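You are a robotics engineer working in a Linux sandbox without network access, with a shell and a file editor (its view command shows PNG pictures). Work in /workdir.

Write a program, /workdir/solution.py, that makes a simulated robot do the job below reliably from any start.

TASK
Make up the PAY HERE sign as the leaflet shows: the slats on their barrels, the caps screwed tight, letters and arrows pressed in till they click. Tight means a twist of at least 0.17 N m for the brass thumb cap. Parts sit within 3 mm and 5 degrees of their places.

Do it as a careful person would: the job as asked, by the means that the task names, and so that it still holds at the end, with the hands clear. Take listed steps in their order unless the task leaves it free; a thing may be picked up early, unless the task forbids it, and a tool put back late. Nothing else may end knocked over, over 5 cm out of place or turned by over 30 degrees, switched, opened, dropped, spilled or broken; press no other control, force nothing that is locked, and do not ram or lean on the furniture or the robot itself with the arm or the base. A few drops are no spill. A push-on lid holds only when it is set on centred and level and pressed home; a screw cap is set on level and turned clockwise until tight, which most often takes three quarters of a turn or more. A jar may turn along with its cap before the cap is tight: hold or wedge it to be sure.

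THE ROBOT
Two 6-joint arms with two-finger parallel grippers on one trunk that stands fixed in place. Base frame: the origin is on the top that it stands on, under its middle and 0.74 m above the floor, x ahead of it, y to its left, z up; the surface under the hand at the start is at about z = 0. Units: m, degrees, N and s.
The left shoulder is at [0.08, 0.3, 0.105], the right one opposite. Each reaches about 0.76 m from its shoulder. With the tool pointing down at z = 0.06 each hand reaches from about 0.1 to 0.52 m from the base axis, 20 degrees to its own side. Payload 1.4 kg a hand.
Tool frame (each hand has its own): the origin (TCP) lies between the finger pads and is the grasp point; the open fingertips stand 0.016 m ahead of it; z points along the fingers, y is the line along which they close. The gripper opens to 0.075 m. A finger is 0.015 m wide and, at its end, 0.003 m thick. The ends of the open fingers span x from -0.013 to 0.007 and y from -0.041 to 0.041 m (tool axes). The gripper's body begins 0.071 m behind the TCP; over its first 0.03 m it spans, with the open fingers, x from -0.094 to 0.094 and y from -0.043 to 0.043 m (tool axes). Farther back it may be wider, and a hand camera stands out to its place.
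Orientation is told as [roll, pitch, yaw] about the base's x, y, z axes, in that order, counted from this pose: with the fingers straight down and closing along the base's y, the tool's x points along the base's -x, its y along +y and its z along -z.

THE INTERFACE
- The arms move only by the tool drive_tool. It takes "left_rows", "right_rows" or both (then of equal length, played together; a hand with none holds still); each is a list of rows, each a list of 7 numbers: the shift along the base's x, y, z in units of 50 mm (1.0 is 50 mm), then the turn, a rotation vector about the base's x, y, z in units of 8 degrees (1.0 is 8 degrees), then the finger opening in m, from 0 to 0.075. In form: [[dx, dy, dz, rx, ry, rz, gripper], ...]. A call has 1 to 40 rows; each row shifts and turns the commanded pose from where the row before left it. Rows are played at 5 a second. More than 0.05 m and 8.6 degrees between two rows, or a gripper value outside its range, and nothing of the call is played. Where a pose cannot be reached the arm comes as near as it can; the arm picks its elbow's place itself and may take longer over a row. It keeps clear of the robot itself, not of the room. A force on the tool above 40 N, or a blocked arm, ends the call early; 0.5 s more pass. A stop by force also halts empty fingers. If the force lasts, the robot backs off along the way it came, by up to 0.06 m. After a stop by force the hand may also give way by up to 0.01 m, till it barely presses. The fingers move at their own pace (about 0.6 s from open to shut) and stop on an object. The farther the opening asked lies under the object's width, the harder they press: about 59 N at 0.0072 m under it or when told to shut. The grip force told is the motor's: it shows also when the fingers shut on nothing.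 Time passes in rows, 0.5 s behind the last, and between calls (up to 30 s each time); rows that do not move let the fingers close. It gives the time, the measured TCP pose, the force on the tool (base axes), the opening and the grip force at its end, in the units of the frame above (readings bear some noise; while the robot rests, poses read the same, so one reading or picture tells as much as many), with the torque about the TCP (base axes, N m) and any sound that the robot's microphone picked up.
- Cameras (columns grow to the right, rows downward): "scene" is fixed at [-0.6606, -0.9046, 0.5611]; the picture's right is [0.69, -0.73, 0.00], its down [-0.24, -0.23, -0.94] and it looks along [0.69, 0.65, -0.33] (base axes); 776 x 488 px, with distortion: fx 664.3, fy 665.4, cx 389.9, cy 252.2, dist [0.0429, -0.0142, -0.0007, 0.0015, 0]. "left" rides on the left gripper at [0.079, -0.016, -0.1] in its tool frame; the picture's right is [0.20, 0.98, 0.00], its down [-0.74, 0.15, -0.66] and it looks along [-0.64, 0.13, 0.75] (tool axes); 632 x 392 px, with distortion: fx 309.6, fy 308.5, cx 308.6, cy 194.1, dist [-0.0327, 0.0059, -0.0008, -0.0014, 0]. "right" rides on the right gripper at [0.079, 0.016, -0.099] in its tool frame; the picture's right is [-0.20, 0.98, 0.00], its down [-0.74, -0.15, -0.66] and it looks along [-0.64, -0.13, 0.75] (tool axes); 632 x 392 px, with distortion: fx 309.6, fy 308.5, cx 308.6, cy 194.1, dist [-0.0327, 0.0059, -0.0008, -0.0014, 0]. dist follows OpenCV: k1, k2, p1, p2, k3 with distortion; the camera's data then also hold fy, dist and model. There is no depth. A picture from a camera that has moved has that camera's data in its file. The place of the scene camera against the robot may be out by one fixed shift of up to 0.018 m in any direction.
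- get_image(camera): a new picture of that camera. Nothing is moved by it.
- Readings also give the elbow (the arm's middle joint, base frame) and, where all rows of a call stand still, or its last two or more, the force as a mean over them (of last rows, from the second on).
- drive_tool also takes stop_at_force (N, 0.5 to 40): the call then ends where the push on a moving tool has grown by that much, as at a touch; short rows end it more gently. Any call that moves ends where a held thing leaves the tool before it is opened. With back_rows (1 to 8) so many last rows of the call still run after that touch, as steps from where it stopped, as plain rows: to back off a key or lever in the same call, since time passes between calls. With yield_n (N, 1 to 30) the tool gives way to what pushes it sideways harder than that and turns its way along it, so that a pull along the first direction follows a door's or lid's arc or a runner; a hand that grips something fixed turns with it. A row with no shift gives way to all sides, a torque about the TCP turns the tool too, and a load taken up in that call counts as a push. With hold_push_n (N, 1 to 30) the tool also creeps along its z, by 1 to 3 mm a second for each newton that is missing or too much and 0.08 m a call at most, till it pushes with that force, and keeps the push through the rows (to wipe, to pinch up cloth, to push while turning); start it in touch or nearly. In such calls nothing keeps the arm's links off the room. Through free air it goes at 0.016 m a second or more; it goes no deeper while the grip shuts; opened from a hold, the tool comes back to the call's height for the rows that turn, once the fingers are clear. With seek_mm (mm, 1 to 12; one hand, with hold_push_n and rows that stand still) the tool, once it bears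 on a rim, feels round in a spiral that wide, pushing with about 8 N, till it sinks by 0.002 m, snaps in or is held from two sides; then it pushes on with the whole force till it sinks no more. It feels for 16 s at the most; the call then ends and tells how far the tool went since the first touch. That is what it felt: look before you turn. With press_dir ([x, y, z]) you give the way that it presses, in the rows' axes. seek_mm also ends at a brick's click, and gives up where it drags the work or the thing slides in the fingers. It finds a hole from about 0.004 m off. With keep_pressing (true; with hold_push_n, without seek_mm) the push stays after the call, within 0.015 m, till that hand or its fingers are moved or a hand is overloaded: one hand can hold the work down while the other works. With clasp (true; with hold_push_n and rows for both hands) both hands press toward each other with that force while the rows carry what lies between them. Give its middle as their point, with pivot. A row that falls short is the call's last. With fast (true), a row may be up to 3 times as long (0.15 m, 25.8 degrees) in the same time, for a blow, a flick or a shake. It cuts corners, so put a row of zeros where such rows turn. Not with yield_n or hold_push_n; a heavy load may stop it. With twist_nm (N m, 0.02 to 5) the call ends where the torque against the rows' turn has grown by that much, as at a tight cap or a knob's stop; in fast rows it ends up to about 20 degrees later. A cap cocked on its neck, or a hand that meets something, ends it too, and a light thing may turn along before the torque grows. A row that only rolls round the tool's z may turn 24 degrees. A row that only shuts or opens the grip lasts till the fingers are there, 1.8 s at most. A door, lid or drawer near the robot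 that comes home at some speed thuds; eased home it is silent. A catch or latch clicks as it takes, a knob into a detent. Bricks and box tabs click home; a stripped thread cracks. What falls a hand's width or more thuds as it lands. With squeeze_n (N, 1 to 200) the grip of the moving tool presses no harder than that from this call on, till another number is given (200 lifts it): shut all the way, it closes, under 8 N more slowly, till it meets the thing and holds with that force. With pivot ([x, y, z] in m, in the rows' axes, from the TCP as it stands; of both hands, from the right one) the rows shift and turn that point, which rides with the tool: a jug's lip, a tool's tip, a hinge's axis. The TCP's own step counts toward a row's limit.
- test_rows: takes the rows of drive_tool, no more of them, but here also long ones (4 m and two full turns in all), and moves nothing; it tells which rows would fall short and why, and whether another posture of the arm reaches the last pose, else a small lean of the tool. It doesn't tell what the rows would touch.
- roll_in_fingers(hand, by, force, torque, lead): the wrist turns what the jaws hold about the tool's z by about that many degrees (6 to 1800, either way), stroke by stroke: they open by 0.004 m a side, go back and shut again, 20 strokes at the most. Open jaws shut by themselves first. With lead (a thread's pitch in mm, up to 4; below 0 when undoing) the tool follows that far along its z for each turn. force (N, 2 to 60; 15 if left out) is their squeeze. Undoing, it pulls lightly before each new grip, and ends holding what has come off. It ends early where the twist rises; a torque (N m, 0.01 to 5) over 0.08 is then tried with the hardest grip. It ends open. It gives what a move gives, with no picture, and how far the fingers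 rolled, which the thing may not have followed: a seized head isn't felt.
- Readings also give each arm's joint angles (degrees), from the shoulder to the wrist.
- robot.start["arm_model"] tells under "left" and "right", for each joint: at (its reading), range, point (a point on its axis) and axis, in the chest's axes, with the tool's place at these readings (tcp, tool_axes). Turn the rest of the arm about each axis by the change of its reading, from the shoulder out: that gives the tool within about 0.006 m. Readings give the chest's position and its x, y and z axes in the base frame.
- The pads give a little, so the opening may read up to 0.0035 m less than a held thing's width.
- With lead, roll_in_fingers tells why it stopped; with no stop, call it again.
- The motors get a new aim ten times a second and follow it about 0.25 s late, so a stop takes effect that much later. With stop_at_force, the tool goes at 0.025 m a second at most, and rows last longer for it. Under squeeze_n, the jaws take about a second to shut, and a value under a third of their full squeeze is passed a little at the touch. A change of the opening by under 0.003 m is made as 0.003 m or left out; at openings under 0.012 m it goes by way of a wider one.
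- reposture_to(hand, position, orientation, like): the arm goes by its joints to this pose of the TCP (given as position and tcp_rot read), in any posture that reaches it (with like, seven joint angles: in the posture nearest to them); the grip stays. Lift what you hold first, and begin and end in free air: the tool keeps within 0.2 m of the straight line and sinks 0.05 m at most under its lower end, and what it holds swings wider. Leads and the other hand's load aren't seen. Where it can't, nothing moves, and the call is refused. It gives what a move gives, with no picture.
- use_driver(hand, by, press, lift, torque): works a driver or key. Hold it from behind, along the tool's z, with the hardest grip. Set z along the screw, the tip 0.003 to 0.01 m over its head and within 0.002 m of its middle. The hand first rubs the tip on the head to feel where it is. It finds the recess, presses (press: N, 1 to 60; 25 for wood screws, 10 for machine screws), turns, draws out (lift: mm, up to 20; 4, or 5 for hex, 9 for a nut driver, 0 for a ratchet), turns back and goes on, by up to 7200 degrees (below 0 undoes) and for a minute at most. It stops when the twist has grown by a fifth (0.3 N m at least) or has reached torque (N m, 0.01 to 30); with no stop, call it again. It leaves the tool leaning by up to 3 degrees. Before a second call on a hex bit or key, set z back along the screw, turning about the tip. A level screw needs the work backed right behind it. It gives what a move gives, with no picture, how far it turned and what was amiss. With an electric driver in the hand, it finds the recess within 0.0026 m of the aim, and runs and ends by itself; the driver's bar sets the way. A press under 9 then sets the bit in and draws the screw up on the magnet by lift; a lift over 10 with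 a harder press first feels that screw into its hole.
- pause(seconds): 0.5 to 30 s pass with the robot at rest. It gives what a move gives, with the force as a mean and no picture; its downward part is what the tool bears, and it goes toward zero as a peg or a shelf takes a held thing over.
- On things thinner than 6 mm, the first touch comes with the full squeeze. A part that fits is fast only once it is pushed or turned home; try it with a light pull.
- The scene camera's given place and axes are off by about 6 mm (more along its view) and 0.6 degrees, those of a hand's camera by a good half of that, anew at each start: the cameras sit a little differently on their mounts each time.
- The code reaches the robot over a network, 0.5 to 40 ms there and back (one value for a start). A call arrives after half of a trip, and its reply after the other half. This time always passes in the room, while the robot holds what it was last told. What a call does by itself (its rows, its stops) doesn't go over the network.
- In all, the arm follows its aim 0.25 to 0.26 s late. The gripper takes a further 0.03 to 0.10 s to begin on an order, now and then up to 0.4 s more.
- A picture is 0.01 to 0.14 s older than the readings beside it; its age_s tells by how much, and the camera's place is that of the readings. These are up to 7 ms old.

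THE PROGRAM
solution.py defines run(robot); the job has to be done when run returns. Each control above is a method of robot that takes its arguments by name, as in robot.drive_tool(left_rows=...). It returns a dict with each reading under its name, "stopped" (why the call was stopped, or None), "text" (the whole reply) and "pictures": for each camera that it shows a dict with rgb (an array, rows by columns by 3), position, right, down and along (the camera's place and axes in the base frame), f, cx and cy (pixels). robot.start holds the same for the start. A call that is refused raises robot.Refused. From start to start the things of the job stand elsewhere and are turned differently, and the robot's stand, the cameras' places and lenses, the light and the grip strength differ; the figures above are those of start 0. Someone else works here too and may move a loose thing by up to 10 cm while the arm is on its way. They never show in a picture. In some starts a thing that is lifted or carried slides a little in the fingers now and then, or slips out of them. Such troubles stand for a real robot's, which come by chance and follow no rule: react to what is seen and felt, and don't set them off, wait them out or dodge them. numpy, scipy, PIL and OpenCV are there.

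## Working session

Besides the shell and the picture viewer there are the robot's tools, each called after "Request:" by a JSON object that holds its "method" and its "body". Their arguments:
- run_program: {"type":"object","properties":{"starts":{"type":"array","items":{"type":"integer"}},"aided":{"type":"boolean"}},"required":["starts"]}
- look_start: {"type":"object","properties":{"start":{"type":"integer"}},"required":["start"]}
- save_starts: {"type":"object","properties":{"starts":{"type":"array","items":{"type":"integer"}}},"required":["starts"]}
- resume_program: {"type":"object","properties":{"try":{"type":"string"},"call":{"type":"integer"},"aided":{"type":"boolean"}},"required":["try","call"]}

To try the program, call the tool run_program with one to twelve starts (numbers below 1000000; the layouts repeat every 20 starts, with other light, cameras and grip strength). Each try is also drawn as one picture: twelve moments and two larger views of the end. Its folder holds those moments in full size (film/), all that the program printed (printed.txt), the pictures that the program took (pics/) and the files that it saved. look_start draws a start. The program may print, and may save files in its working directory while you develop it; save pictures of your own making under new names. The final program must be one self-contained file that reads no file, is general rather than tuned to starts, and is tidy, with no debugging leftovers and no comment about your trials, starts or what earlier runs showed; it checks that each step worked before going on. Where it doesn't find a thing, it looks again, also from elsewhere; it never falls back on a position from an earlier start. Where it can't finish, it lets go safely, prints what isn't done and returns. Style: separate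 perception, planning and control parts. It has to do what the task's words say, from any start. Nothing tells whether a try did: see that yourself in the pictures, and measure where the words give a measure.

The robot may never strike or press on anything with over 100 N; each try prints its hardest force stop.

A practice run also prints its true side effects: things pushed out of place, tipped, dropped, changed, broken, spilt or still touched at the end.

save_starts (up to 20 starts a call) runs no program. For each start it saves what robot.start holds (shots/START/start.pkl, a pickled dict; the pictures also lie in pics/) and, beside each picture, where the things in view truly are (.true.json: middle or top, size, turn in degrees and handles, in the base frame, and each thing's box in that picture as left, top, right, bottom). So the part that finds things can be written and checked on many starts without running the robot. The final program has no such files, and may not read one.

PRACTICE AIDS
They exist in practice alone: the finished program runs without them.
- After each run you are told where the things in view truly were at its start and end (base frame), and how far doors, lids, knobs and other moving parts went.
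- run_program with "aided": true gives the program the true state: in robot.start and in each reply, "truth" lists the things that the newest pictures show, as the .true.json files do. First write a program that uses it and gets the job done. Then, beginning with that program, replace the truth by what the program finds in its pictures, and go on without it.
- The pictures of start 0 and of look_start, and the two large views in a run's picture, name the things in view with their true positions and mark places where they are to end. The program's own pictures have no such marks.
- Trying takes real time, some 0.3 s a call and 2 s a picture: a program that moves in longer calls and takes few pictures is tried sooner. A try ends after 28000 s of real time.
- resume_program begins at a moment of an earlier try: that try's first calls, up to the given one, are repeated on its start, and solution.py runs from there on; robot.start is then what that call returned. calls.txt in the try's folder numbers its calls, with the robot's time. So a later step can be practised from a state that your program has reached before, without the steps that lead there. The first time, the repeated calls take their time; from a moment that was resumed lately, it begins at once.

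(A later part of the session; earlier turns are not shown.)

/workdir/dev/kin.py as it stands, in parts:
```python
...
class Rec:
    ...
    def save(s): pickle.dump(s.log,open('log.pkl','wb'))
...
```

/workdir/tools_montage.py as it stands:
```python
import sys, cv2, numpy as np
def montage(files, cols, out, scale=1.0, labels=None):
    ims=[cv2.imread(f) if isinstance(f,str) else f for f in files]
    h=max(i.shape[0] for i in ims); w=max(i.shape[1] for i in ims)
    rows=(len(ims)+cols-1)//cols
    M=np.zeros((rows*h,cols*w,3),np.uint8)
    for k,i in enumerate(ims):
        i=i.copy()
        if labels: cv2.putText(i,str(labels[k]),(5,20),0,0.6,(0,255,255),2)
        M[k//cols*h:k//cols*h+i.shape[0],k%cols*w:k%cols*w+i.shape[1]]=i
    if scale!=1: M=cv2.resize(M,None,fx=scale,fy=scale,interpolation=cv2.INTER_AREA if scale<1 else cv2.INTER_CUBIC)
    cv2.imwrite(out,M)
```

```bash
cd /workdir; cat dev/endm.py; python3 dev/endm.py 025; head -30 runs/025_start89/calls.txt | cut -c1-200; ls runs/025_start89/film
```

```text
import sys,glob,re
from PIL import Image, ImageDraw
run=sys.argv[1]; dirs=sorted(glob.glob(f'/workdir/runs/{run}_start*'),key=lambda d:int(d.split('start')[1]))
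W,H=400,250; cols=4
out=Image.new('RGB',(W*cols,H*((2*len(dirs)+cols-1)//cols)))
for i,d in enumerate(dirs):
    pics=sorted(glob.glob(d+'/pics/*.png'),key=lambda f:int(f.split('/')[-1].split('_')[0]))
    a=Image.open(pics[-1]).resize((W,H),Image.LANCZOS)
    b=Image.open(sorted(glob.glob(d+'/film/*.png'))[-1]).crop((220,150,476,310)).resize((W,H),Image.LANCZOS)
    for k,im in enumerate((a,b)):
        ImageDraw.Draw(im).text((4,4),d.split('start')[1],fill=(255,255,0)); j=2*i+k
        out.paste(im,(W*(j%cols),H*(j//cols)))
out.save('/workdir/tmp/a.png')
1 2.8 s drive_tool
2 5.3 s drive_tool
3 8.8 s drive_tool
4 8.8 s get_image
5 10.6 s drive_tool
6 10.6 s get_image
7 12.1 s drive_tool
8 12.2 s get_image
9 13.7 s drive_tool
10 13.7 s get_image
11 15.2 s drive_tool
12 15.2 s get_image
13 18.4 s drive_tool
14 18.4 s get_image
15 22.5 s drive_tool
16 22.6 s get_image
17 24.1 s drive_tool
18 24.1 s get_image
19 25.6 s drive_tool
20 25.7 s get_image
21 27.2 s drive_tool
22 27.2 s get_image
23 28.8 s drive_tool
24 28.8 s get_image
25 30.3 s drive_tool
26 30.3 s get_image
27 33.7 s drive_tool
28 37.0 s drive_tool
29 37.0 s get_image
30 38.7 s drive_tool
00_0s.png
01_51s.png
02_99s.png
03_181s.png
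04_269s.png
05_418s.png
06_589s.png
07_860s.png
08_1012s.png
09_1256s.png
10_1468s.png
11_1780s.png
```

View /workdir/tmp/a.png

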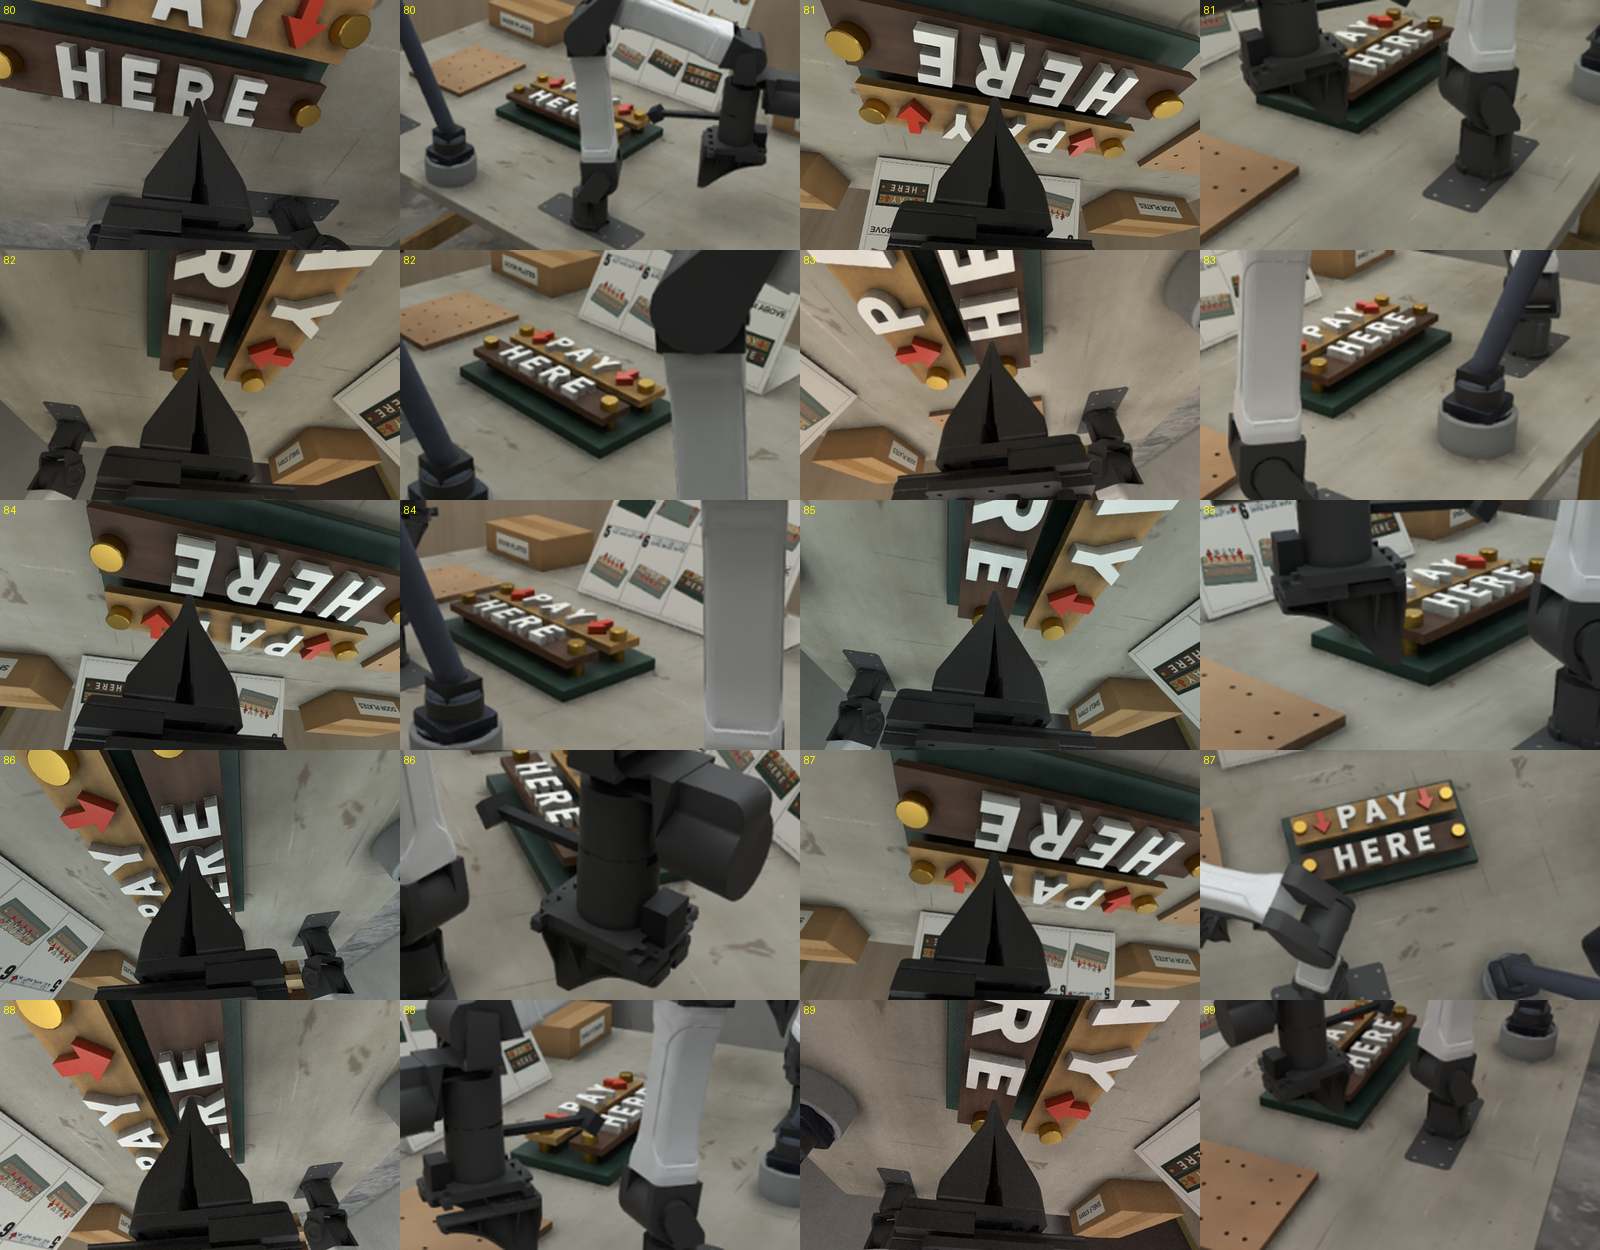

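```bash
cd /workdir; python3 - <<'EOF'
import glob
from PIL import Image, ImageDraw
W,H=400,250
out=Image.new('RGB',(W*4,H*4))
for r,s in enumerate((86,89)):
    pics=sorted(glob.glob(f'runs/025_start{s}/pics/*.png'),key=lambda f:int(f.split('/')[-1].split('_')[0]))
    for k,f in enumerate(pics[-36::5]):
        im=Image.open(f).resize((W,H),Image.LANCZOS); ImageDraw.Draw(im).text((4,4),f'{s} '+f.split('/')[-1],fill=(255,255,0))
        out.paste(im,(W*(k%4),H*(2*r+k//4)))
out.save('tmp/a.png')
EOF
```

```text
(no output)
```

View /workdir/tmp/a.png

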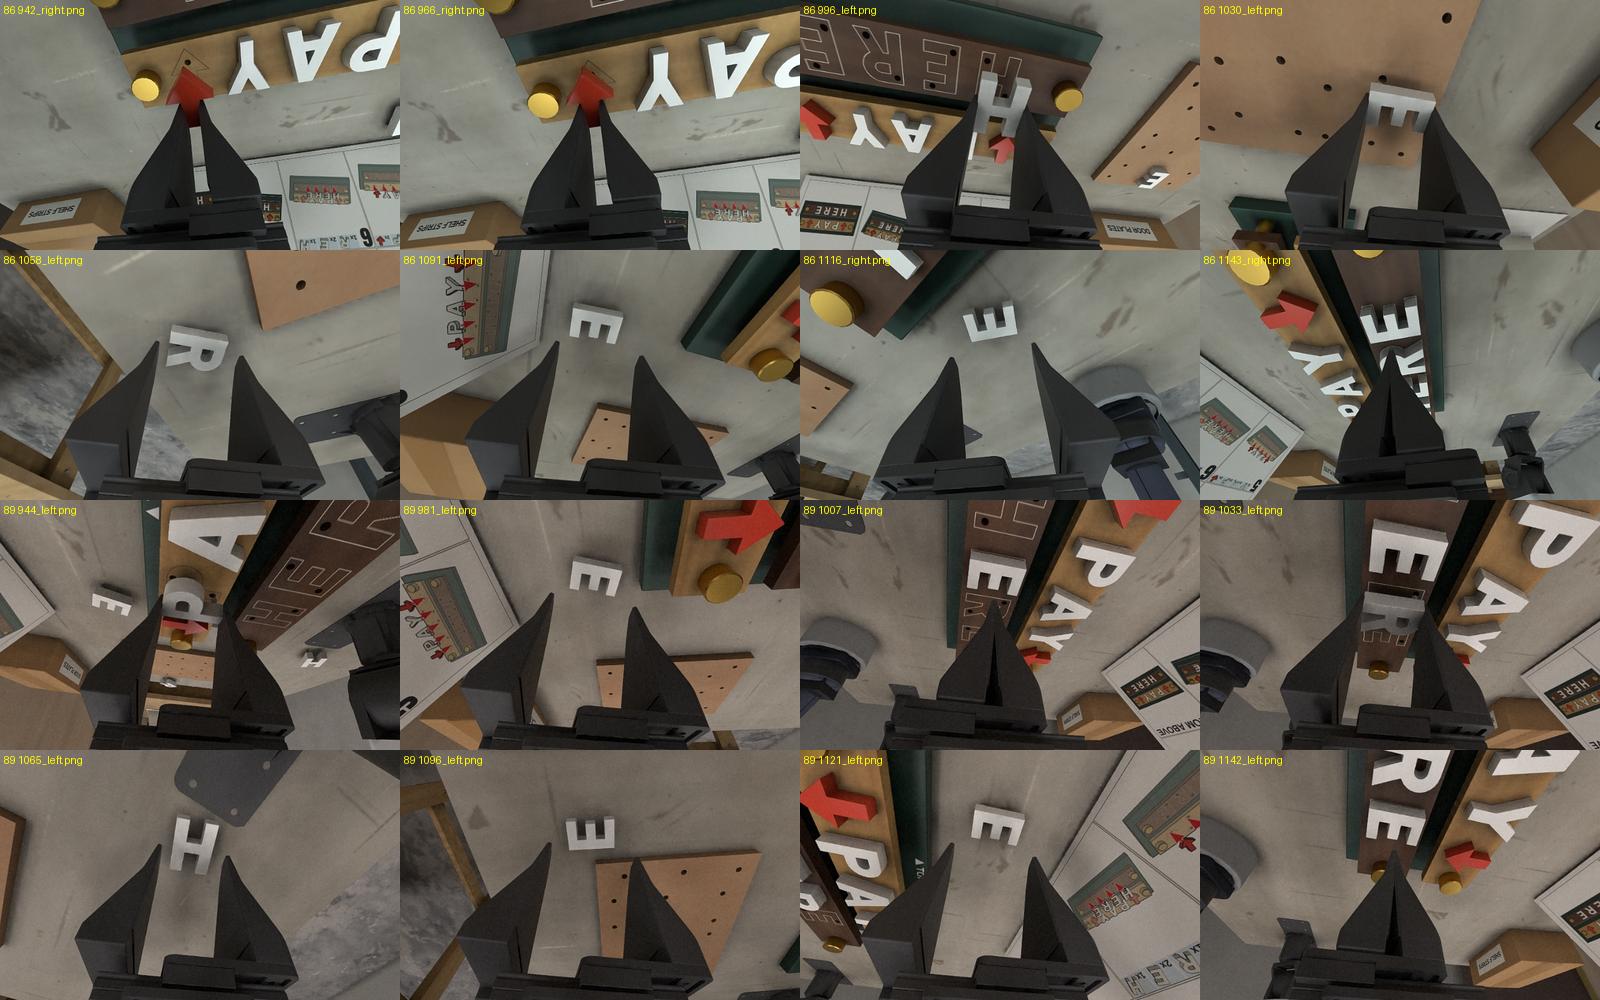

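Request:
{"method": "run_program", "body": {"starts": [90,91,92,93,94,95,96,97,98,99]}}

```text
start 90: the program ran to its end; ended at 1780 s after 1176 calls; force stops 0; side effects: none; picture: runs/026_start90/film.png
truly, at the start (base frame, m): brass barrel middle [0.49, -0.213, 0.01], turned 58.0 degrees; brass barrel middle [0.35, -0.338, 0.01], turned 32.0 degrees; brass barrel middle [0.241, -0.533, 0.01], turned 55.0 degrees; brass barrel middle [0.475, -0.344, 0.01], turned -57.0 degrees; oak slat middle [0.387, 0.18, 0.006], turned 1.0 degrees; walnut slat middle [0.38, -0.276, 0.006], turned 0.0 degrees; brass thumb cap middle [0.431, -0.397, 0.007], turned 123.0 degrees; brass thumb cap middle [0.527, -0.336, 0.007], turned 18.0 degrees; brass thumb cap middle [0.278, -0.339, 0.007], turned -106.0 degrees; brass thumb cap middle [0.369, -0.456, 0.007], turned -27.0 degrees; red arrow middle [0.196, 0.461, 0.01], turned -161.0 degrees; p-shaped letter middle [0.501, 0.393, 0.01], turned -65.0 degrees; a-shaped letter middle [0.27, 0.326, 0.014], turned -90.0 degrees; y-shaped letter middle [0.461, 0.089, 0.009], turned 150.0 degrees; red arrow middle [0.153, 0.187, 0.01], turned -34.0 degrees; h-shaped letter middle [0.156, 0.247, 0.01], turned 89.0 degrees
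truly, at the end (base frame, m): brass barrel middle [0.276, -0.189, 0.028], turned 33.0 degrees; oak slat middle [0.353, -0.053, 0.044], turned -90.0 degrees; walnut slat middle [0.277, -0.053, 0.044], turned -90.0 degrees; brass thumb cap middle [0.353, -0.189, 0.057], turned 148.0 degrees; brass thumb cap middle [0.353, 0.083, 0.057], turned -88.0 degrees; brass thumb cap middle [0.277, -0.189, 0.057], turned 1.0 degrees; brass thumb cap middle [0.277, 0.083, 0.057], turned 27.0 degrees; red arrow middle [0.352, -0.149, 0.052], turned -90.0 degrees; p-shaped letter middle [0.353, -0.004, 0.052], turned -90.0 degrees; a-shaped letter middle [0.353, -0.053, 0.052], turned -91.0 degrees; y-shaped letter middle [0.353, -0.101, 0.052], turned -90.0 degrees; red arrow middle [0.353, 0.043, 0.052], turned -91.0 degrees; h-shaped letter middle [0.277, 0.019, 0.052], turned 90.0 degrees; e-shaped letter middle [0.277, -0.029, 0.052], turned -91.0 degrees; r-shaped letter middle [0.277, -0.078, 0.052], turned -90.0 degrees; e-shaped letter middle [0.276, -0.125, 0.052], turned -90.0 degrees
Setback: the part slipped out of the fingers
Setback: the cap does not get tight
Setback: something is in the way
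The sign is made up.

start 91: the program ran to its end; ended at 1695 s after 1036 calls; force stops 0; side effects: none; picture: runs/026_start91/film.png
truly, at the start (base frame, m): brass barrel middle [0.313, -0.258, 0.01], turned 57.0 degrees; brass barrel middle [0.382, -0.293, 0.01], turned 123.0 degrees; brass barrel middle [0.429, -0.235, 0.01], turned 26.0 degrees; brass barrel middle [0.587, -0.105, 0.01], turned 118.0 degrees; oak slat middle [0.38, 0.376, 0.006], turned 0.0 degrees; walnut slat middle [0.369, -0.129, 0.006], turned 5.0 degrees; brass thumb cap middle [0.204, -0.213, 0.007], turned -148.0 degrees; brass thumb cap middle [0.381, -0.217, 0.007], turned 156.0 degrees; brass thumb cap middle [0.128, -0.023, 0.007], turned 138.0 degrees; red arrow middle [0.532, 0.576, 0.01], turned -44.0 degrees; p-shaped letter middle [0.492, 0.684, 0.01], turned 155.0 degrees; a-shaped letter middle [0.185, 0.421, 0.009], turned -109.0 degrees; y-shaped letter middle [0.515, 0.496, 0.009], turned 48.0 degrees; red arrow middle [0.27, 0.586, 0.014], turned -90.0 degrees; h-shaped letter middle [0.075, 0.612, 0.01], turned 101.0 degrees; e-shaped letter middle [0.42, 0.526, 0.014], turned -90.0 degrees
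truly, at the end (base frame, m): brass barrel middle [0.273, 0.286, 0.028], turned -98.0 degrees; oak slat middle [0.35, 0.15, 0.044], turned -90.0 degrees; walnut slat middle [0.274, 0.149, 0.044], turned -90.0 degrees; brass thumb cap middle [0.273, 0.286, 0.057], turned -49.0 degrees; brass thumb cap middle [0.35, 0.014, 0.057], turned -19.0 degrees; brass thumb cap middle [0.274, 0.014, 0.057], turned 146.0 degrees; red arrow middle [0.351, 0.054, 0.052], turned -90.0 degrees; p-shaped letter middle [0.35, 0.198, 0.052], turned -89.0 degrees; a-shaped letter middle [0.35, 0.15, 0.052], turned -90.0 degrees; y-shaped letter middle [0.35, 0.102, 0.052], turned -90.0 degrees; h-shaped letter middle [0.274, 0.221, 0.052], turned 90.0 degrees; e-shaped letter middle [0.274, 0.173, 0.052], turned -90.0 degrees; r-shaped letter middle [0.274, 0.125, 0.052], turned -90.0 degrees; e-shaped letter middle [0.274, 0.077, 0.052], turned -90.0 degrees; letter holder middle [0.345, 0.526, 0.006], turned -90.0 degrees; sign back board middle [0.312, 0.15, 0.029], turned -90.0 degrees
Setback: the barrel is not where it was
Setback: the part slipped out of the fingers
Setback: the part slipped out of the fingers
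Setback: the cap slipped out of the fingers
The sign is made up.

start 92: the program ran to its end; ended at 1755 s after 1083 calls; force stops 0; side effects: none; picture: runs/026_start92/film.png
truly, at the start (base frame, m): brass barrel middle [0.148, -0.194, 0.01], turned -49.0 degrees; brass barrel middle [0.414, -0.308, 0.01], turned -72.0 degrees; brass barrel middle [0.459, -0.151, 0.01], turned 38.0 degrees; brass barrel middle [0.283, -0.295, 0.01], turned -79.0 degrees; oak slat middle [0.276, 0.433, 0.006], turned 1.0 degrees; walnut slat middle [0.316, -0.047, 0.006], turned -176.0 degrees; brass thumb cap middle [0.149, 0.217, 0.007], turned 8.0 degrees; brass thumb cap middle [0.368, -0.201, 0.007], turned 140.0 degrees; brass thumb cap middle [0.221, -0.172, 0.007], turned -55.0 degrees; brass thumb cap middle [0.388, -0.118, 0.007], turned -124.0 degrees; red arrow middle [0.29, 0.517, 0.014], turned -89.0 degrees; p-shaped letter middle [0.427, 0.347, 0.01], turned 157.0 degrees; a-shaped letter middle [0.354, 0.76, 0.009], turned -111.0 degrees; y-shaped letter middle [0.475, 0.543, 0.009], turned 112.0 degrees; red arrow middle [0.442, 0.67, 0.01], turned -102.0 degrees; h-shaped letter middle [0.044, 0.5, 0.01], turned 34.0 degrees
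truly, at the end (base frame, m): brass barrel middle [0.226, 0.064, 0.028], turned -168.0 degrees; brass barrel middle [0.303, 0.064, 0.028], turned 82.0 degrees; oak slat middle [0.303, 0.2, 0.044], turned -90.0 degrees; walnut slat middle [0.227, 0.201, 0.044], turned -90.0 degrees; brass thumb cap middle [0.228, 0.336, 0.057], turned 55.0 degrees; brass thumb cap middle [0.304, 0.336, 0.057], turned -1.0 degrees; brass thumb cap middle [0.226, 0.064, 0.057], turned -165.0 degrees; brass thumb cap middle [0.302, 0.064, 0.057], turned -109.0 degrees; red arrow middle [0.304, 0.296, 0.052], turned -90.0 degrees; p-shaped letter middle [0.304, 0.248, 0.052], turned -90.0 degrees; a-shaped letter middle [0.303, 0.2, 0.052], turned -90.0 degrees; y-shaped letter middle [0.303, 0.152, 0.052], turned -90.0 degrees; red arrow middle [0.303, 0.104, 0.052], turned -91.0 degrees; h-shaped letter middle [0.228, 0.273, 0.052], turned -90.0 degrees; e-shaped letter middle [0.227, 0.129, 0.052], turned -90.0 degrees; r-shaped letter middle [0.227, 0.176, 0.052], turned -90.0 degrees
Setback: the part slipped out of the fingers
The sign is made up.

start 93: the program ran to its end; ended at 1696 s after 1104 calls; force stops 0; side effects: none; picture: runs/026_start93/film.png
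truly, at the start (base frame, m): brass barrel middle [0.486, -0.352, 0.01], turned 114.0 degrees; brass barrel middle [0.448, -0.179, 0.01], turned -177.0 degrees; brass barrel middle [0.447, -0.072, 0.01], turned 109.0 degrees; brass barrel middle [0.337, -0.359, 0.01], turned -51.0 degrees; oak slat middle [0.297, 0.178, 0.006], turned 0.0 degrees; walnut slat middle [0.376, -0.271, 0.006], turned -4.0 degrees; brass thumb cap middle [0.505, -0.132, 0.007], turned 118.0 degrees; brass thumb cap middle [0.227, -0.403, 0.007], turned 8.0 degrees; brass thumb cap middle [0.162, -0.241, 0.007], turned -85.0 degrees; brass thumb cap middle [0.34, -0.427, 0.007], turned 85.0 degrees; p-shaped letter middle [0.306, 0.456, 0.01], turned -120.0 degrees; a-shaped letter middle [0.172, 0.036, 0.009], turned -178.0 degrees; y-shaped letter middle [0.456, 0.051, 0.009], turned 88.0 degrees; red arrow middle [0.487, 0.46, 0.01], turned -119.0 degrees; h-shaped letter middle [0.27, 0.266, 0.014], turned -90.0 degrees; e-shaped letter middle [0.503, 0.379, 0.01], turned -90.0 degrees
truly, at the end (base frame, m): oak slat middle [0.353, -0.048, 0.044], turned -90.0 degrees; walnut slat middle [0.277, -0.048, 0.044], turned -90.0 degrees; brass thumb cap middle [0.277, 0.087, 0.057], turned 150.0 degrees; brass thumb cap middle [0.276, -0.185, 0.057], turned 123.0 degrees; brass thumb cap middle [0.352, -0.185, 0.057], turned -54.0 degrees; red arrow middle [0.352, -0.144, 0.052], turned -90.0 degrees; a-shaped letter middle [0.353, -0.048, 0.052], turned -90.0 degrees; y-shaped letter middle [0.352, -0.096, 0.052], turned -90.0 degrees; h-shaped letter middle [0.277, 0.024, 0.052], turned -90.0 degrees; e-shaped letter middle [0.276, -0.12, 0.052], turned -90.0 degrees; r-shaped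 letter middle [0.276, -0.073, 0.052], turned -90.0 degrees; e-shaped letter middle [0.277, -0.024, 0.052], turned -90.0 degrees; letter holder middle [0.345, 0.326, 0.006], turned -90.0 degrees; sign back board middle [0.315, -0.049, 0.029], turned -90.0 degrees
Setback: the part slipped out of the fingers
The sign is made up.

start 94: the program ran to its end; ended at 1693 s after 985 calls; force stops 0; side effects: none; picture: runs/026_start94/film.png
truly, at the start (base frame, m): brass barrel middle [0.061, 0.053, 0.01], turned 11.0 degrees; brass barrel middle [0.384, -0.296, 0.01], turned 9.0 degrees; brass barrel middle [0.363, -0.179, 0.01], turned -101.0 degrees; brass barrel middle [0.47, 0.112, 0.01], turned 66.0 degrees; oak slat middle [0.38, 0.376, 0.006], turned 0.0 degrees; walnut slat middle [0.37, -0.091, 0.006], turned -4.0 degrees; brass thumb cap middle [0.526, -0.179, 0.007], turned 12.0 degrees; brass thumb cap middle [0.272, -0.275, 0.007], turned 108.0 degrees; brass thumb cap middle [0.396, -0.228, 0.007], turned 24.0 degrees; brass thumb cap middle [0.159, -0.255, 0.007], turned 109.0 degrees; red arrow middle [0.124, 0.472, 0.01], turned -8.0 degrees; p-shaped letter middle [0.535, 0.602, 0.01], turned 135.0 degrees; a-shaped letter middle [0.27, 0.526, 0.014], turned -90.0 degrees; y-shaped letter middle [0.498, 0.447, 0.009], turned 3.0 degrees; red arrow middle [0.182, 0.236, 0.01], turned 97.0 degrees; h-shaped letter middle [0.062, 0.456, 0.01], turned 31.0 degrees
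truly, at the end (base frame, m): brass barrel middle [0.274, 0.284, 0.028], turned -59.0 degrees; brass barrel middle [0.35, 0.284, 0.028], turned -66.0 degrees; oak slat middle [0.351, 0.149, 0.044], turned -90.0 degrees; walnut slat middle [0.276, 0.148, 0.044], turned -90.0 degrees; brass thumb cap middle [0.274, 0.284, 0.057], turned -106.0 degrees; brass thumb cap middle [0.352, 0.013, 0.057], turned 79.0 degrees; brass thumb cap middle [0.276, 0.012, 0.057], turned 3.0 degrees; brass thumb cap middle [0.35, 0.285, 0.057], turned 141.0 degrees; red arrow middle [0.351, 0.245, 0.052], turned -90.0 degrees; p-shaped letter middle [0.351, 0.197, 0.052], turned -90.0 degrees; a-shaped letter middle [0.351, 0.149, 0.052], turned -90.0 degrees; y-shaped letter middle [0.351, 0.101, 0.052], turned -90.0 degrees; red arrow middle [0.352, 0.053, 0.052], turned -89.0 degrees; h-shaped letter middle [0.275, 0.22, 0.052], turned -90.0 degrees; e-shaped letter middle [0.275, 0.172, 0.052], turned -89.0 degrees; r-shaped letter middle [0.276, 0.123, 0.052], turned -90.0 degrees
Setback: the cap is not where it was
Setback: something is in the way
Setback: the E is not where it was
The sign is made up.

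start 95: the program ran to its end; ended at 1920 s after 1175 calls; force stops 0; side effects: none; picture: runs/026_start95/film.png
truly, at the start (base frame, m): brass barrel middle [0.421, 0.131, 0.01], turned 81.0 degrees; brass barrel middle [0.024, -0.13, 0.01], turned -177.0 degrees; brass barrel middle [0.507, -0.064, 0.01], turned 105.0 degrees; brass barrel middle [0.319, -0.252, 0.01], turned 120.0 degrees; oak slat middle [0.279, 0.437, 0.006], turned -3.0 degrees; walnut slat middle [0.315, -0.053, 0.006], turned 5.0 degrees; brass thumb cap middle [0.107, 0.008, 0.007], turned -79.0 degrees; brass thumb cap middle [0.407, -0.234, 0.007], turned -124.0 degrees; brass thumb cap middle [0.356, -0.339, 0.007], turned 115.0 degrees; brass thumb cap middle [0.343, -0.174, 0.007], turned 22.0 degrees; red arrow middle [0.295, 0.516, 0.014], turned -90.0 degrees; p-shaped letter middle [0.37, 0.636, 0.014], turned -90.0 degrees; a-shaped letter middle [0.587, 0.481, 0.009], turned -107.0 degrees; y-shaped letter middle [0.37, 0.516, 0.014], turned -90.0 degrees; red arrow middle [0.468, 0.646, 0.01], turned -89.0 degrees; h-shaped letter middle [0.36, 0.713, 0.01], turned 7.0 degrees
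truly, at the end (base frame, m): brass barrel middle [0.302, 0.061, 0.028], turned -148.0 degrees; brass barrel middle [0.226, 0.061, 0.028], turned -159.0 degrees; oak slat middle [0.303, 0.198, 0.044], turned -90.0 degrees; walnut slat middle [0.227, 0.198, 0.044], turned -90.0 degrees; brass thumb cap middle [0.226, 0.061, 0.057], turned -4.0 degrees; brass thumb cap middle [0.303, 0.333, 0.057], turned 89.0 degrees; brass thumb cap middle [0.227, 0.333, 0.057], turned -28.0 degrees; brass thumb cap middle [0.302, 0.061, 0.057], turned -124.0 degrees; red arrow middle [0.304, 0.294, 0.052], turned -90.0 degrees; p-shaped letter middle [0.303, 0.246, 0.052], turned -90.0 degrees; a-shaped letter middle [0.303, 0.198, 0.052], turned -90.0 degrees; y-shaped letter middle [0.303, 0.15, 0.052], turned -90.0 degrees; red arrow middle [0.302, 0.102, 0.052], turned -90.0 degrees; h-shaped letter middle [0.228, 0.27, 0.052], turned -91.0 degrees; e-shaped letter middle [0.227, 0.126, 0.052], turned -90.0 degrees; r-shaped letter middle [0.227, 0.173, 0.052], turned -91.0 degrees
Setback: the barrel is not where it was
Setback: the barrel is not where it was
Setback: the part slipped out of the fingers
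Setback: the part slipped out of the fingers
The sign is made up.

start 96: the program ran to its end; ended at 1835 s after 1201 calls; force stops 0; side effects: none; picture: runs/026_start96/film.png
truly, at the start (base frame, m): brass barrel middle [0.428, -0.163, 0.01], turned 14.0 degrees; brass barrel middle [0.461, -0.502, 0.01], turned -76.0 degrees; brass barrel middle [0.456, -0.065, 0.01], turned -4.0 degrees; brass barrel middle [0.406, -0.256, 0.01], turned -23.0 degrees; oak slat middle [0.387, 0.171, 0.006], turned -1.0 degrees; walnut slat middle [0.324, -0.332, 0.006], turned -4.0 degrees; brass thumb cap middle [0.492, -0.154, 0.007], turned 167.0 degrees; brass thumb cap middle [0.361, -0.407, 0.007], turned 162.0 degrees; brass thumb cap middle [0.418, -0.409, 0.007], turned 12.0 degrees; brass thumb cap middle [0.284, -0.504, 0.007], turned -87.0 degrees; red arrow middle [0.496, 0.074, 0.01], turned -4.0 degrees; p-shaped letter middle [0.488, 0.413, 0.01], turned -7.0 degrees; a-shaped letter middle [0.324, 0.472, 0.009], turned -38.0 degrees; y-shaped letter middle [0.162, 0.476, 0.009], turned 73.0 degrees; red arrow middle [0.593, 0.201, 0.01], turned -157.0 degrees; h-shaped letter middle [0.121, 0.015, 0.01], turned 24.0 degrees
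truly, at the end (base frame, m): brass barrel middle [0.277, -0.182, 0.028], turned -37.0 degrees; brass barrel middle [0.278, 0.09, 0.028], turned 24.0 degrees; brass barrel middle [0.354, -0.182, 0.028], turned -174.0 degrees; oak slat middle [0.354, -0.047, 0.044], turned -90.0 degrees; walnut slat middle [0.278, -0.046, 0.044], turned -90.0 degrees; brass thumb cap middle [0.278, 0.09, 0.057], turned 47.0 degrees; brass thumb cap middle [0.277, -0.182, 0.057], turned 130.0 degrees; brass thumb cap middle [0.353, -0.182, 0.057], turned 136.0 degrees; p-shaped letter middle [0.354, 0.002, 0.052], turned -90.0 degrees; a-shaped letter middle [0.354, -0.047, 0.052], turned -90.0 degrees; y-shaped letter middle [0.354, -0.095, 0.052], turned -90.0 degrees; red arrow middle [0.353, -0.143, 0.052], turned -90.0 degrees; h-shaped letter middle [0.278, 0.026, 0.052], turned 90.0 degrees; e-shaped letter middle [0.278, -0.118, 0.052], turned -91.0 degrees; r-shaped letter middle [0.278, -0.07, 0.052], turned -90.0 degrees; letter holder middle [0.345, 0.326, 0.006], turned -90.0 degrees
Setback: the walnut is not where it was
Setback: the arrow is not in the fingers
Setback: the arrow is not where it was
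The sign is made up.

start 97: the program ran to its end; ended at 1656 s after 982 calls; force stops 0; side effects: none; picture: runs/026_start97/film.png
truly, at the start (base frame, m): brass barrel middle [0.442, 0.037, 0.01], turned 142.0 degrees; brass barrel middle [0.335, -0.189, 0.01], turned 63.0 degrees; brass barrel middle [0.24, -0.231, 0.01], turned 48.0 degrees; brass barrel middle [0.473, -0.14, 0.01], turned -26.0 degrees; oak slat middle [0.38, 0.376, 0.006], turned 0.0 degrees; walnut slat middle [0.336, -0.076, 0.006], turned -2.0 degrees; brass thumb cap middle [0.296, -0.238, 0.007], turned -179.0 degrees; brass thumb cap middle [0.269, -0.323, 0.007], turned -76.0 degrees; brass thumb cap middle [0.428, -0.233, 0.007], turned -17.0 degrees; red arrow middle [0.536, 0.589, 0.01], turned 22.0 degrees; p-shaped letter middle [0.406, 0.578, 0.014], turned -88.0 degrees; a-shaped letter middle [0.154, 0.46, 0.009], turned -30.0 degrees; red arrow middle [0.296, 0.683, 0.01], turned -17.0 degrees; h-shaped letter middle [0.26, 0.452, 0.014], turned -88.0 degrees; e-shaped letter middle [0.452, 0.249, 0.01], turned 64.0 degrees; r-shaped letter middle [0.331, 0.574, 0.014], turned -88.0 degrees
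truly, at the end (base frame, m): brass barrel middle [0.278, 0.014, 0.028], turned -100.0 degrees; oak slat middle [0.355, 0.15, 0.044], turned -90.0 degrees; walnut slat middle [0.279, 0.15, 0.044], turned -90.0 degrees; brass thumb cap middle [0.354, 0.014, 0.057], turned 167.0 degrees; brass thumb cap middle [0.354, 0.286, 0.057], turned 33.0 degrees; brass thumb cap middle [0.278, 0.286, 0.057], turned -147.0 degrees; brass thumb cap middle [0.278, 0.014, 0.057], turned -75.0 degrees; red arrow middle [0.355, 0.054, 0.052], turned -91.0 degrees; p-shaped letter middle [0.355, 0.198, 0.052], turned -90.0 degrees; a-shaped letter middle [0.355, 0.15, 0.052], turned -90.0 degrees; y-shaped letter middle [0.355, 0.102, 0.052], turned -91.0 degrees; red arrow middle [0.355, 0.246, 0.052], turned -91.0 degrees; h-shaped letter middle [0.279, 0.222, 0.052], turned -91.0 degrees; e-shaped letter middle [0.279, 0.174, 0.052], turned -89.0 degrees; r-shaped letter middle [0.278, 0.125, 0.052], turned -90.0 degrees; e-shaped letter middle [0.278, 0.078, 0.052], turned -90.0 degrees
Setback: the Y is not in the fingers
Setback: the Y is not where it was
The sign is made up.

start 98: the program ran to its end; ended at 1664 s after 1003 calls; force stops 0; side effects: none; picture: runs/026_start98/film.png
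truly, at the start (base frame, m): brass barrel middle [0.441, 0.17, 0.01], turned 21.0 degrees; brass barrel middle [0.531, -0.174, 0.01], turned -90.0 degrees; brass barrel middle [0.251, -0.308, 0.01], turned -31.0 degrees; brass barrel middle [0.406, -0.223, 0.01], turned 13.0 degrees; oak slat middle [0.38, 0.376, 0.006], turned 0.0 degrees; walnut slat middle [0.332, -0.06, 0.006], turned 0.0 degrees; brass thumb cap middle [0.49, -0.121, 0.007], turned 116.0 degrees; brass thumb cap middle [0.317, -0.138, 0.007], turned -63.0 degrees; brass thumb cap middle [0.166, -0.16, 0.007], turned -23.0 degrees; brass thumb cap middle [0.451, 0.095, 0.007], turned 138.0 degrees; red arrow middle [0.36, 0.462, 0.014], turned -89.0 degrees; p-shaped letter middle [0.522, 0.579, 0.01], turned -59.0 degrees; a-shaped letter middle [0.597, 0.421, 0.009], turned 92.0 degrees; y-shaped letter middle [0.248, 0.672, 0.009], turned -64.0 degrees; red arrow middle [0.181, 0.282, 0.01], turned -153.0 degrees; h-shaped letter middle [0.153, 0.498, 0.01], turned -140.0 degrees
truly, at the end (base frame, m): oak slat middle [0.351, 0.148, 0.044], turned -90.0 degrees; walnut slat middle [0.276, 0.149, 0.044], turned -90.0 degrees; brass thumb cap middle [0.352, 0.013, 0.057], turned 88.0 degrees; brass thumb cap middle [0.276, 0.012, 0.057], turned -151.0 degrees; brass thumb cap middle [0.275, 0.284, 0.057], turned -17.0 degrees; brass thumb cap middle [0.351, 0.285, 0.057], turned 45.0 degrees; red arrow middle [0.35, 0.244, 0.052], turned -89.0 degrees; p-shaped letter middle [0.351, 0.196, 0.052], turned -89.0 degrees; a-shaped letter middle [0.351, 0.148, 0.052], turned -90.0 degrees; y-shaped letter middle [0.351, 0.1, 0.052], turned -90.0 degrees; red arrow middle [0.351, 0.052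, 0.052], turned -90.0 degrees; h-shaped letter middle [0.276, 0.221, 0.052], turned 90.0 degrees; e-shaped letter middle [0.276, 0.077, 0.052], turned -90.0 degrees; r-shaped letter middle [0.276, 0.124, 0.052], turned -90.0 degrees; e-shaped letter middle [0.276, 0.173, 0.052], turned -91.0 degrees; letter holder middle [0.359, 0.522, 0.006], turned -89.0 degrees
Setback: the part slipped out of the fingers
Setback: the part slipped out of the fingers
Setback: the part slipped out of the fingers
The sign is made up.

start 99: the program ran to its end; ended at 1865 s after 1105 calls; force stops 0; side effects: none; picture: runs/026_start99/film.png
truly, at the start (base frame, m): brass barrel middle [0.439, -0.03, 0.01], turned 69.0 degrees; brass barrel middle [0.365, -0.451, 0.01], turned 40.0 degrees; brass barrel middle [0.171, -0.32, 0.01], turned 176.0 degrees; brass barrel middle [0.544, -0.383, 0.01], turned 4.0 degrees; oak slat middle [0.38, 0.176, 0.006], turned 0.0 degrees; walnut slat middle [0.356, -0.279, 0.006], turned 0.0 degrees; brass thumb cap middle [0.22, -0.526, 0.007], turned -144.0 degrees; brass thumb cap middle [0.153, -0.243, 0.007], turned -16.0 degrees; brass thumb cap middle [0.424, -0.359, 0.007], turned -6.0 degrees; brass thumb cap middle [0.618, -0.293, 0.007], turned 2.0 degrees; red arrow middle [0.198, 0.376, 0.01], turned 3.0 degrees; p-shaped letter middle [0.525, 0.293, 0.01], turned 74.0 degrees; a-shaped letter middle [0.157, 0.173, 0.009], turned -168.0 degrees; y-shaped letter middle [0.285, 0.452, 0.009], turned 109.0 degrees; red arrow middle [0.188, 0.305, 0.01], turned -87.0 degrees; h-shaped letter middle [0.128, 0.378, 0.01], turned -7.0 degrees
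truly, at the end (base frame, m): brass barrel middle [0.277, 0.084, 0.028], turned 179.0 degrees; oak slat middle [0.353, -0.052, 0.044], turned -90.0 degrees; walnut slat middle [0.277, -0.053, 0.044], turned -90.0 degrees; brass thumb cap middle [0.276, -0.188, 0.057], turned 66.0 degrees; brass thumb cap middle [0.277, 0.084, 0.057], turned -72.0 degrees; brass thumb cap middle [0.352, -0.188, 0.057], turned 147.0 degrees; brass thumb cap middle [0.353, 0.084, 0.057], turned 49.0 degrees; red arrow middle [0.353, 0.044, 0.052], turned -90.0 degrees; red arrow middle [0.353, -0.148, 0.052], turned -90.0 degrees; h-shaped letter middle [0.277, 0.019, 0.052], turned -91.0 degrees; e-shaped letter middle [0.277, -0.125, 0.052], turned -90.0 degrees; r-shaped letter middle [0.277, -0.077, 0.052], turned -90.0 degrees; e-shaped letter middle [0.277, -0.029, 0.052], turned -90.0 degrees; letter holder middle [0.345, 0.326, 0.006], turned -90.0 degrees; sign back board middle [0.314, -0.052, 0.029], turned -90.0 degrees
Setback: the part slipped out of the fingers
Setback: the A is not in the fingers
Setback: the A is not in the fingers
The sign is made up.
```

```bash
cd /workdir; python3 dev/endm.py 026; cat runs/026_start90/printed.txt; cat dev/showp.py; awk '{print $4}' runs/026_start90/calls.txt | sort | uniq -c; ls runs/026_start90/pics/*.png | sed 's/.*\///; s/.png//' | sort -n | tr '\n' ' '
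```

```text
Setback: the part slipped out of the fingers
Setback: the cap does not get tight
Setback: something is in the way
The sign is made up.
"""showp.py run cols scale crop from to [count] -> tmp/a.png (pictures of a tidy run)"""
import sys,glob,cv2,numpy as np
sys.path.insert(0,'/workdir')
from tools_montage import montage
run,cols,scale,crop=sys.argv[1],int(sys.argv[2]),float(sys.argv[3]),int(sys.argv[4])
P=sorted(((int(f.split('/')[-1].split('_')[0]),f) for f in glob.glob(f'/workdir/runs/{run}/pics/*.png')))
if ',' in sys.argv[5]: want=set(map(int,sys.argv[5].strip(',').split(','))); P=[p for p in P if p[0] in want]
else: P=[p for p in P if int(sys.argv[5])<=p[0]<=int(sys.argv[6])]
ims=[]
for n,f in P:
    im=cv2.imread(f)
    if crop==1: im=im[60:270,185:435]
    im=cv2.resize(im,None,fx=scale,fy=scale,interpolation=cv2.INTER_AREA if scale<1 else cv2.INTER_CUBIC)
    ims.append(np.ascontiguousarray(im[::-1,::-1]))
montage(ims,cols,'/workdir/tmp/a.png',labels=[f.split('/')[-1][:-4] for _,f in P],scale=1)
    955 drive_tool
    221 get_image
000_left 000_right 000_scene 005_left 007_left 010_left 012_left 014_left 017_left 019_left 022_left 024_left 026_left 028_left 031_left 035_right 037_right 039_right 041_right 044_right 046_right 049_right 051_right 053_right 055_right 058_right 060_right 064_right 066_right 075_right 078_right 082_right 090_right 092_right 095_right 104_right 106_right 111_right 128_right 131_right 133_right 143_right 145_right 150_right 158_right 160_right 163_right 178_right 180_right 183_right 192_right 195_right 199_right 205_right 209_left 211_left 219_left 222_left 226_left 229_left 231_left 233_left 237_left 241_right 243_right 251_right 254_right 260_right 262_right 264_right 275_right 277_right 280_right 283_right 285_right 289_right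 291_right 293_right 302_right 304_right 308_right 315_right 323_right 332_right 339_right 345_right 352_right 367_right 381_right 396_right 410_right 426_right 442_right 449_right 451_right 467_right 469_right 478_right 480_right 484_right 492_right 499_right 505_right 513_right 521_right 527_right 541_right 543_right 553_right 555_right 559_right 568_right 572_right 578_right 584_right 590_right 597_right 605_right 614_right 621_right 629_right 635_right 642_right 649_right 656_right 662_right 669_right 674_right 681_right 687_right 695_right 701_right 708_right 717_right 724_right 729_right 736_right 750_right 752_right 758_right 760_right 766_right 769_left 771_left 779_left 781_left 784_left 793_left 800_left 805_left 812_left 819_left 824_left 837_left 839_left 849_left 851_left 855_left 865_left 874_left 876_left 885_left 887_left 890_left 899_left 912_left 914_left 920_left 922_left 925_left 934_left 943_left 952_left 956_left 964_left 974_left 976_left 984_left 986_left 992_left 996_right 998_right 1008_right 1010_right 1014_right 1025_right 1034_left 1036_left 1044_left 1046_left 1054_left 1057_right 1059_right 1067_right 1069_right 1073_right 1077_right 1087_right 1097_left 1099_left 1108_left 1110_left 1113_left 1121_left 1131_left 1133_left 1141_left 1143_left 1147_left 1157_left 1167_left 1169_left 1175_left 1177_left 1181_left 1189_left 1200_left 1202_left 1211_left 1213_left 1219_left 1221_left 1225_left 1232_left 
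```

View /workdir/tmp/a.png

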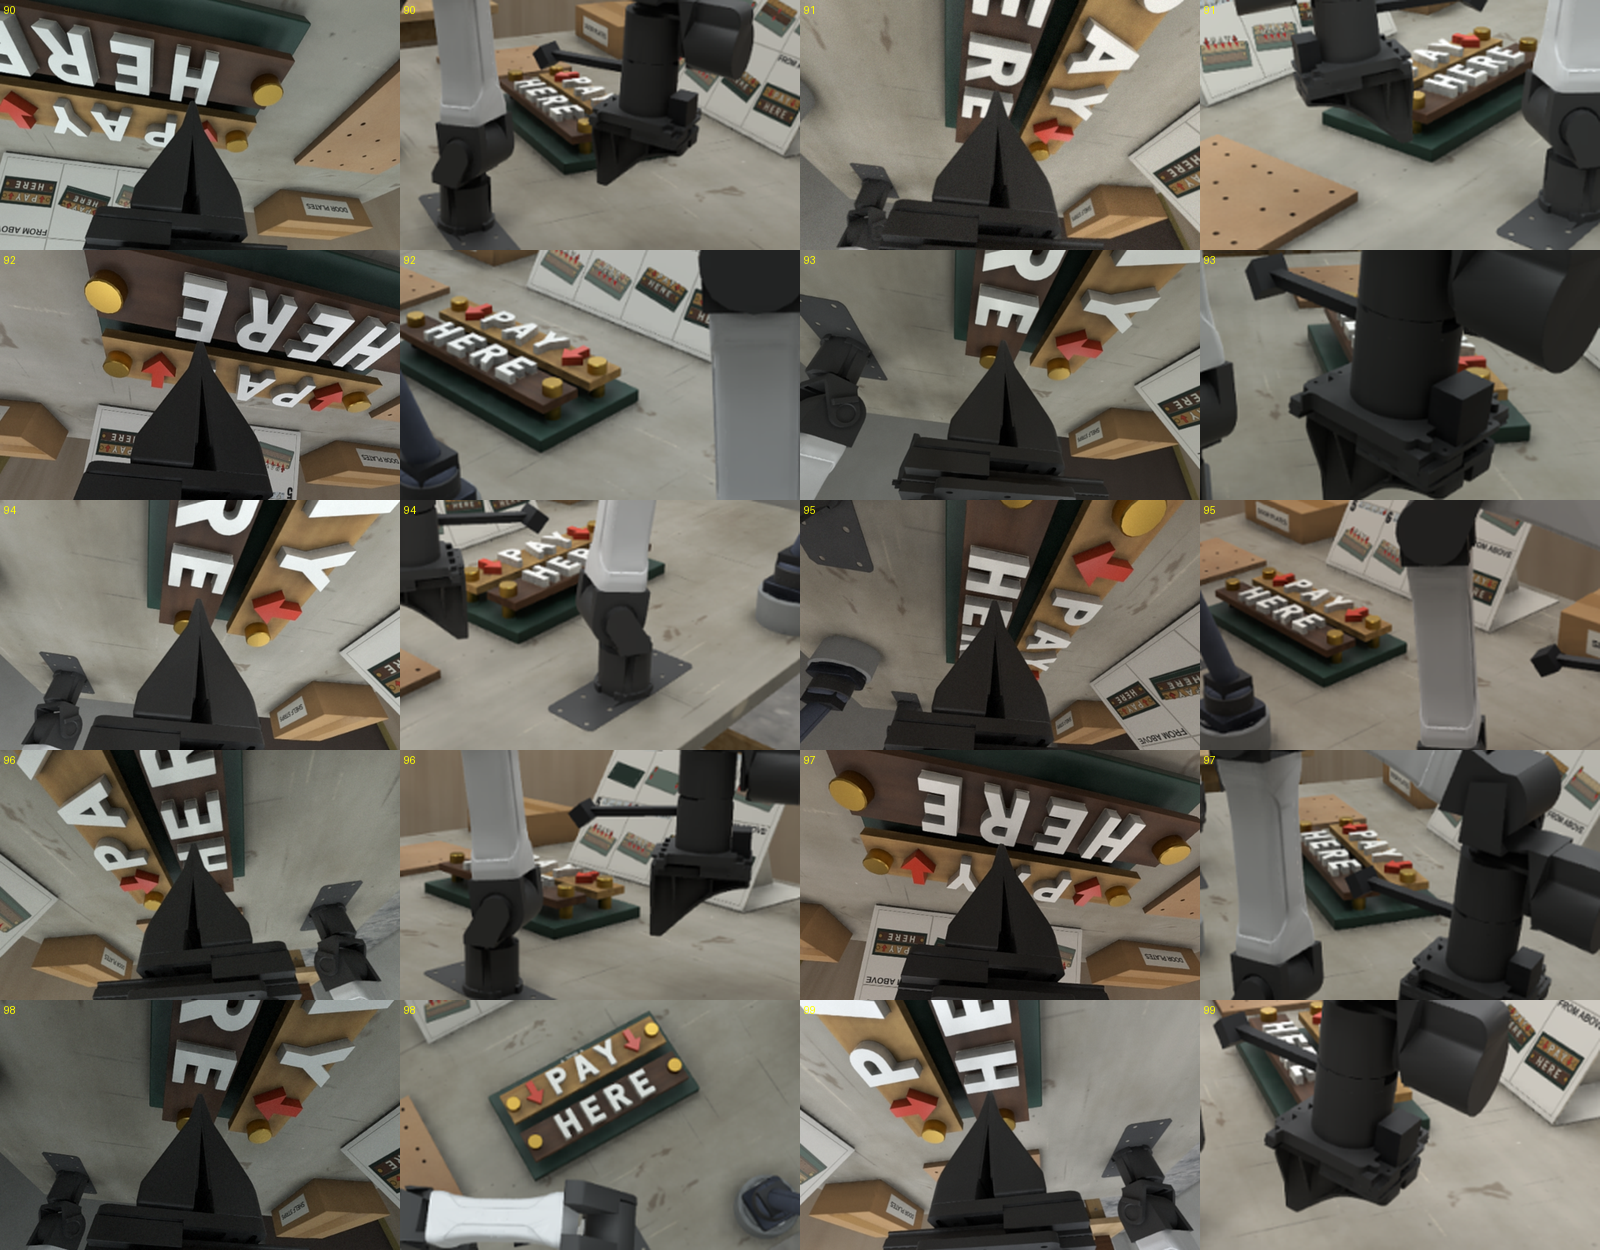

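```bash
cd /workdir/dev; python3 showp.py 026_start90 5 1.25 1 300 480; sed -n '335,372p;425,450p' ../runs/026_start90/calls.txt | tr '\n' ';'
```

```text
335 514.2 s drive_tool;336 515.3 s drive_tool;337 516.4 s drive_tool;338 517.3 s drive_tool;339 519.2 s drive_tool;340 519.2 s get_image;341 520.3 s drive_tool;342 521.2 s drive_tool;343 522.0 s drive_tool;344 523.2 s drive_tool;345 524.3 s drive_tool;346 525.4 s drive_tool;347 526.5 s drive_tool;348 527.6 s drive_tool;349 528.7 s drive_tool;350 529.8 s drive_tool;351 531.0 s drive_tool;352 531.9 s drive_tool;353 533.8 s drive_tool;354 533.8 s get_image;355 534.8 s drive_tool;356 535.7 s drive_tool;357 536.6 s drive_tool;358 537.7 s drive_tool;359 538.8 s drive_tool;360 539.9 s drive_tool;361 541.0 s drive_tool;362 542.1 s drive_tool;363 543.2 s drive_tool;364 544.4 s drive_tool;365 545.5 s drive_tool;366 546.4 s drive_tool;367 548.3 s drive_tool;368 548.3 s get_image;369 549.3 s drive_tool;370 550.2 s drive_tool;371 551.1 s drive_tool;372 552.0 s drive_tool;425 614.2 s get_image;426 615.2 s drive_tool;427 616.2 s drive_tool;428 617.1 s drive_tool;429 618.4 s drive_tool;430 619.3 s drive_tool;431 620.2 s drive_tool;432 621.5 s drive_tool;433 621.5 s get_image;434 623.8 s drive_tool;435 623.8 s get_image;436 625.4 s drive_tool;437 626.3 s drive_tool;438 627.2 s drive_tool;439 627.2 s get_image;440 628.5 s drive_tool;441 629.4 s drive_tool;442 631.1 s drive_tool;443 638.8 s drive_tool;444 639.7 s drive_tool;445 648.1 s drive_tool;446 648.1 s get_image;447 649.1 s drive_tool;448 650.0 s drive_tool;449 651.0 s drive_tool;450 659.3 s drive_tool;
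```

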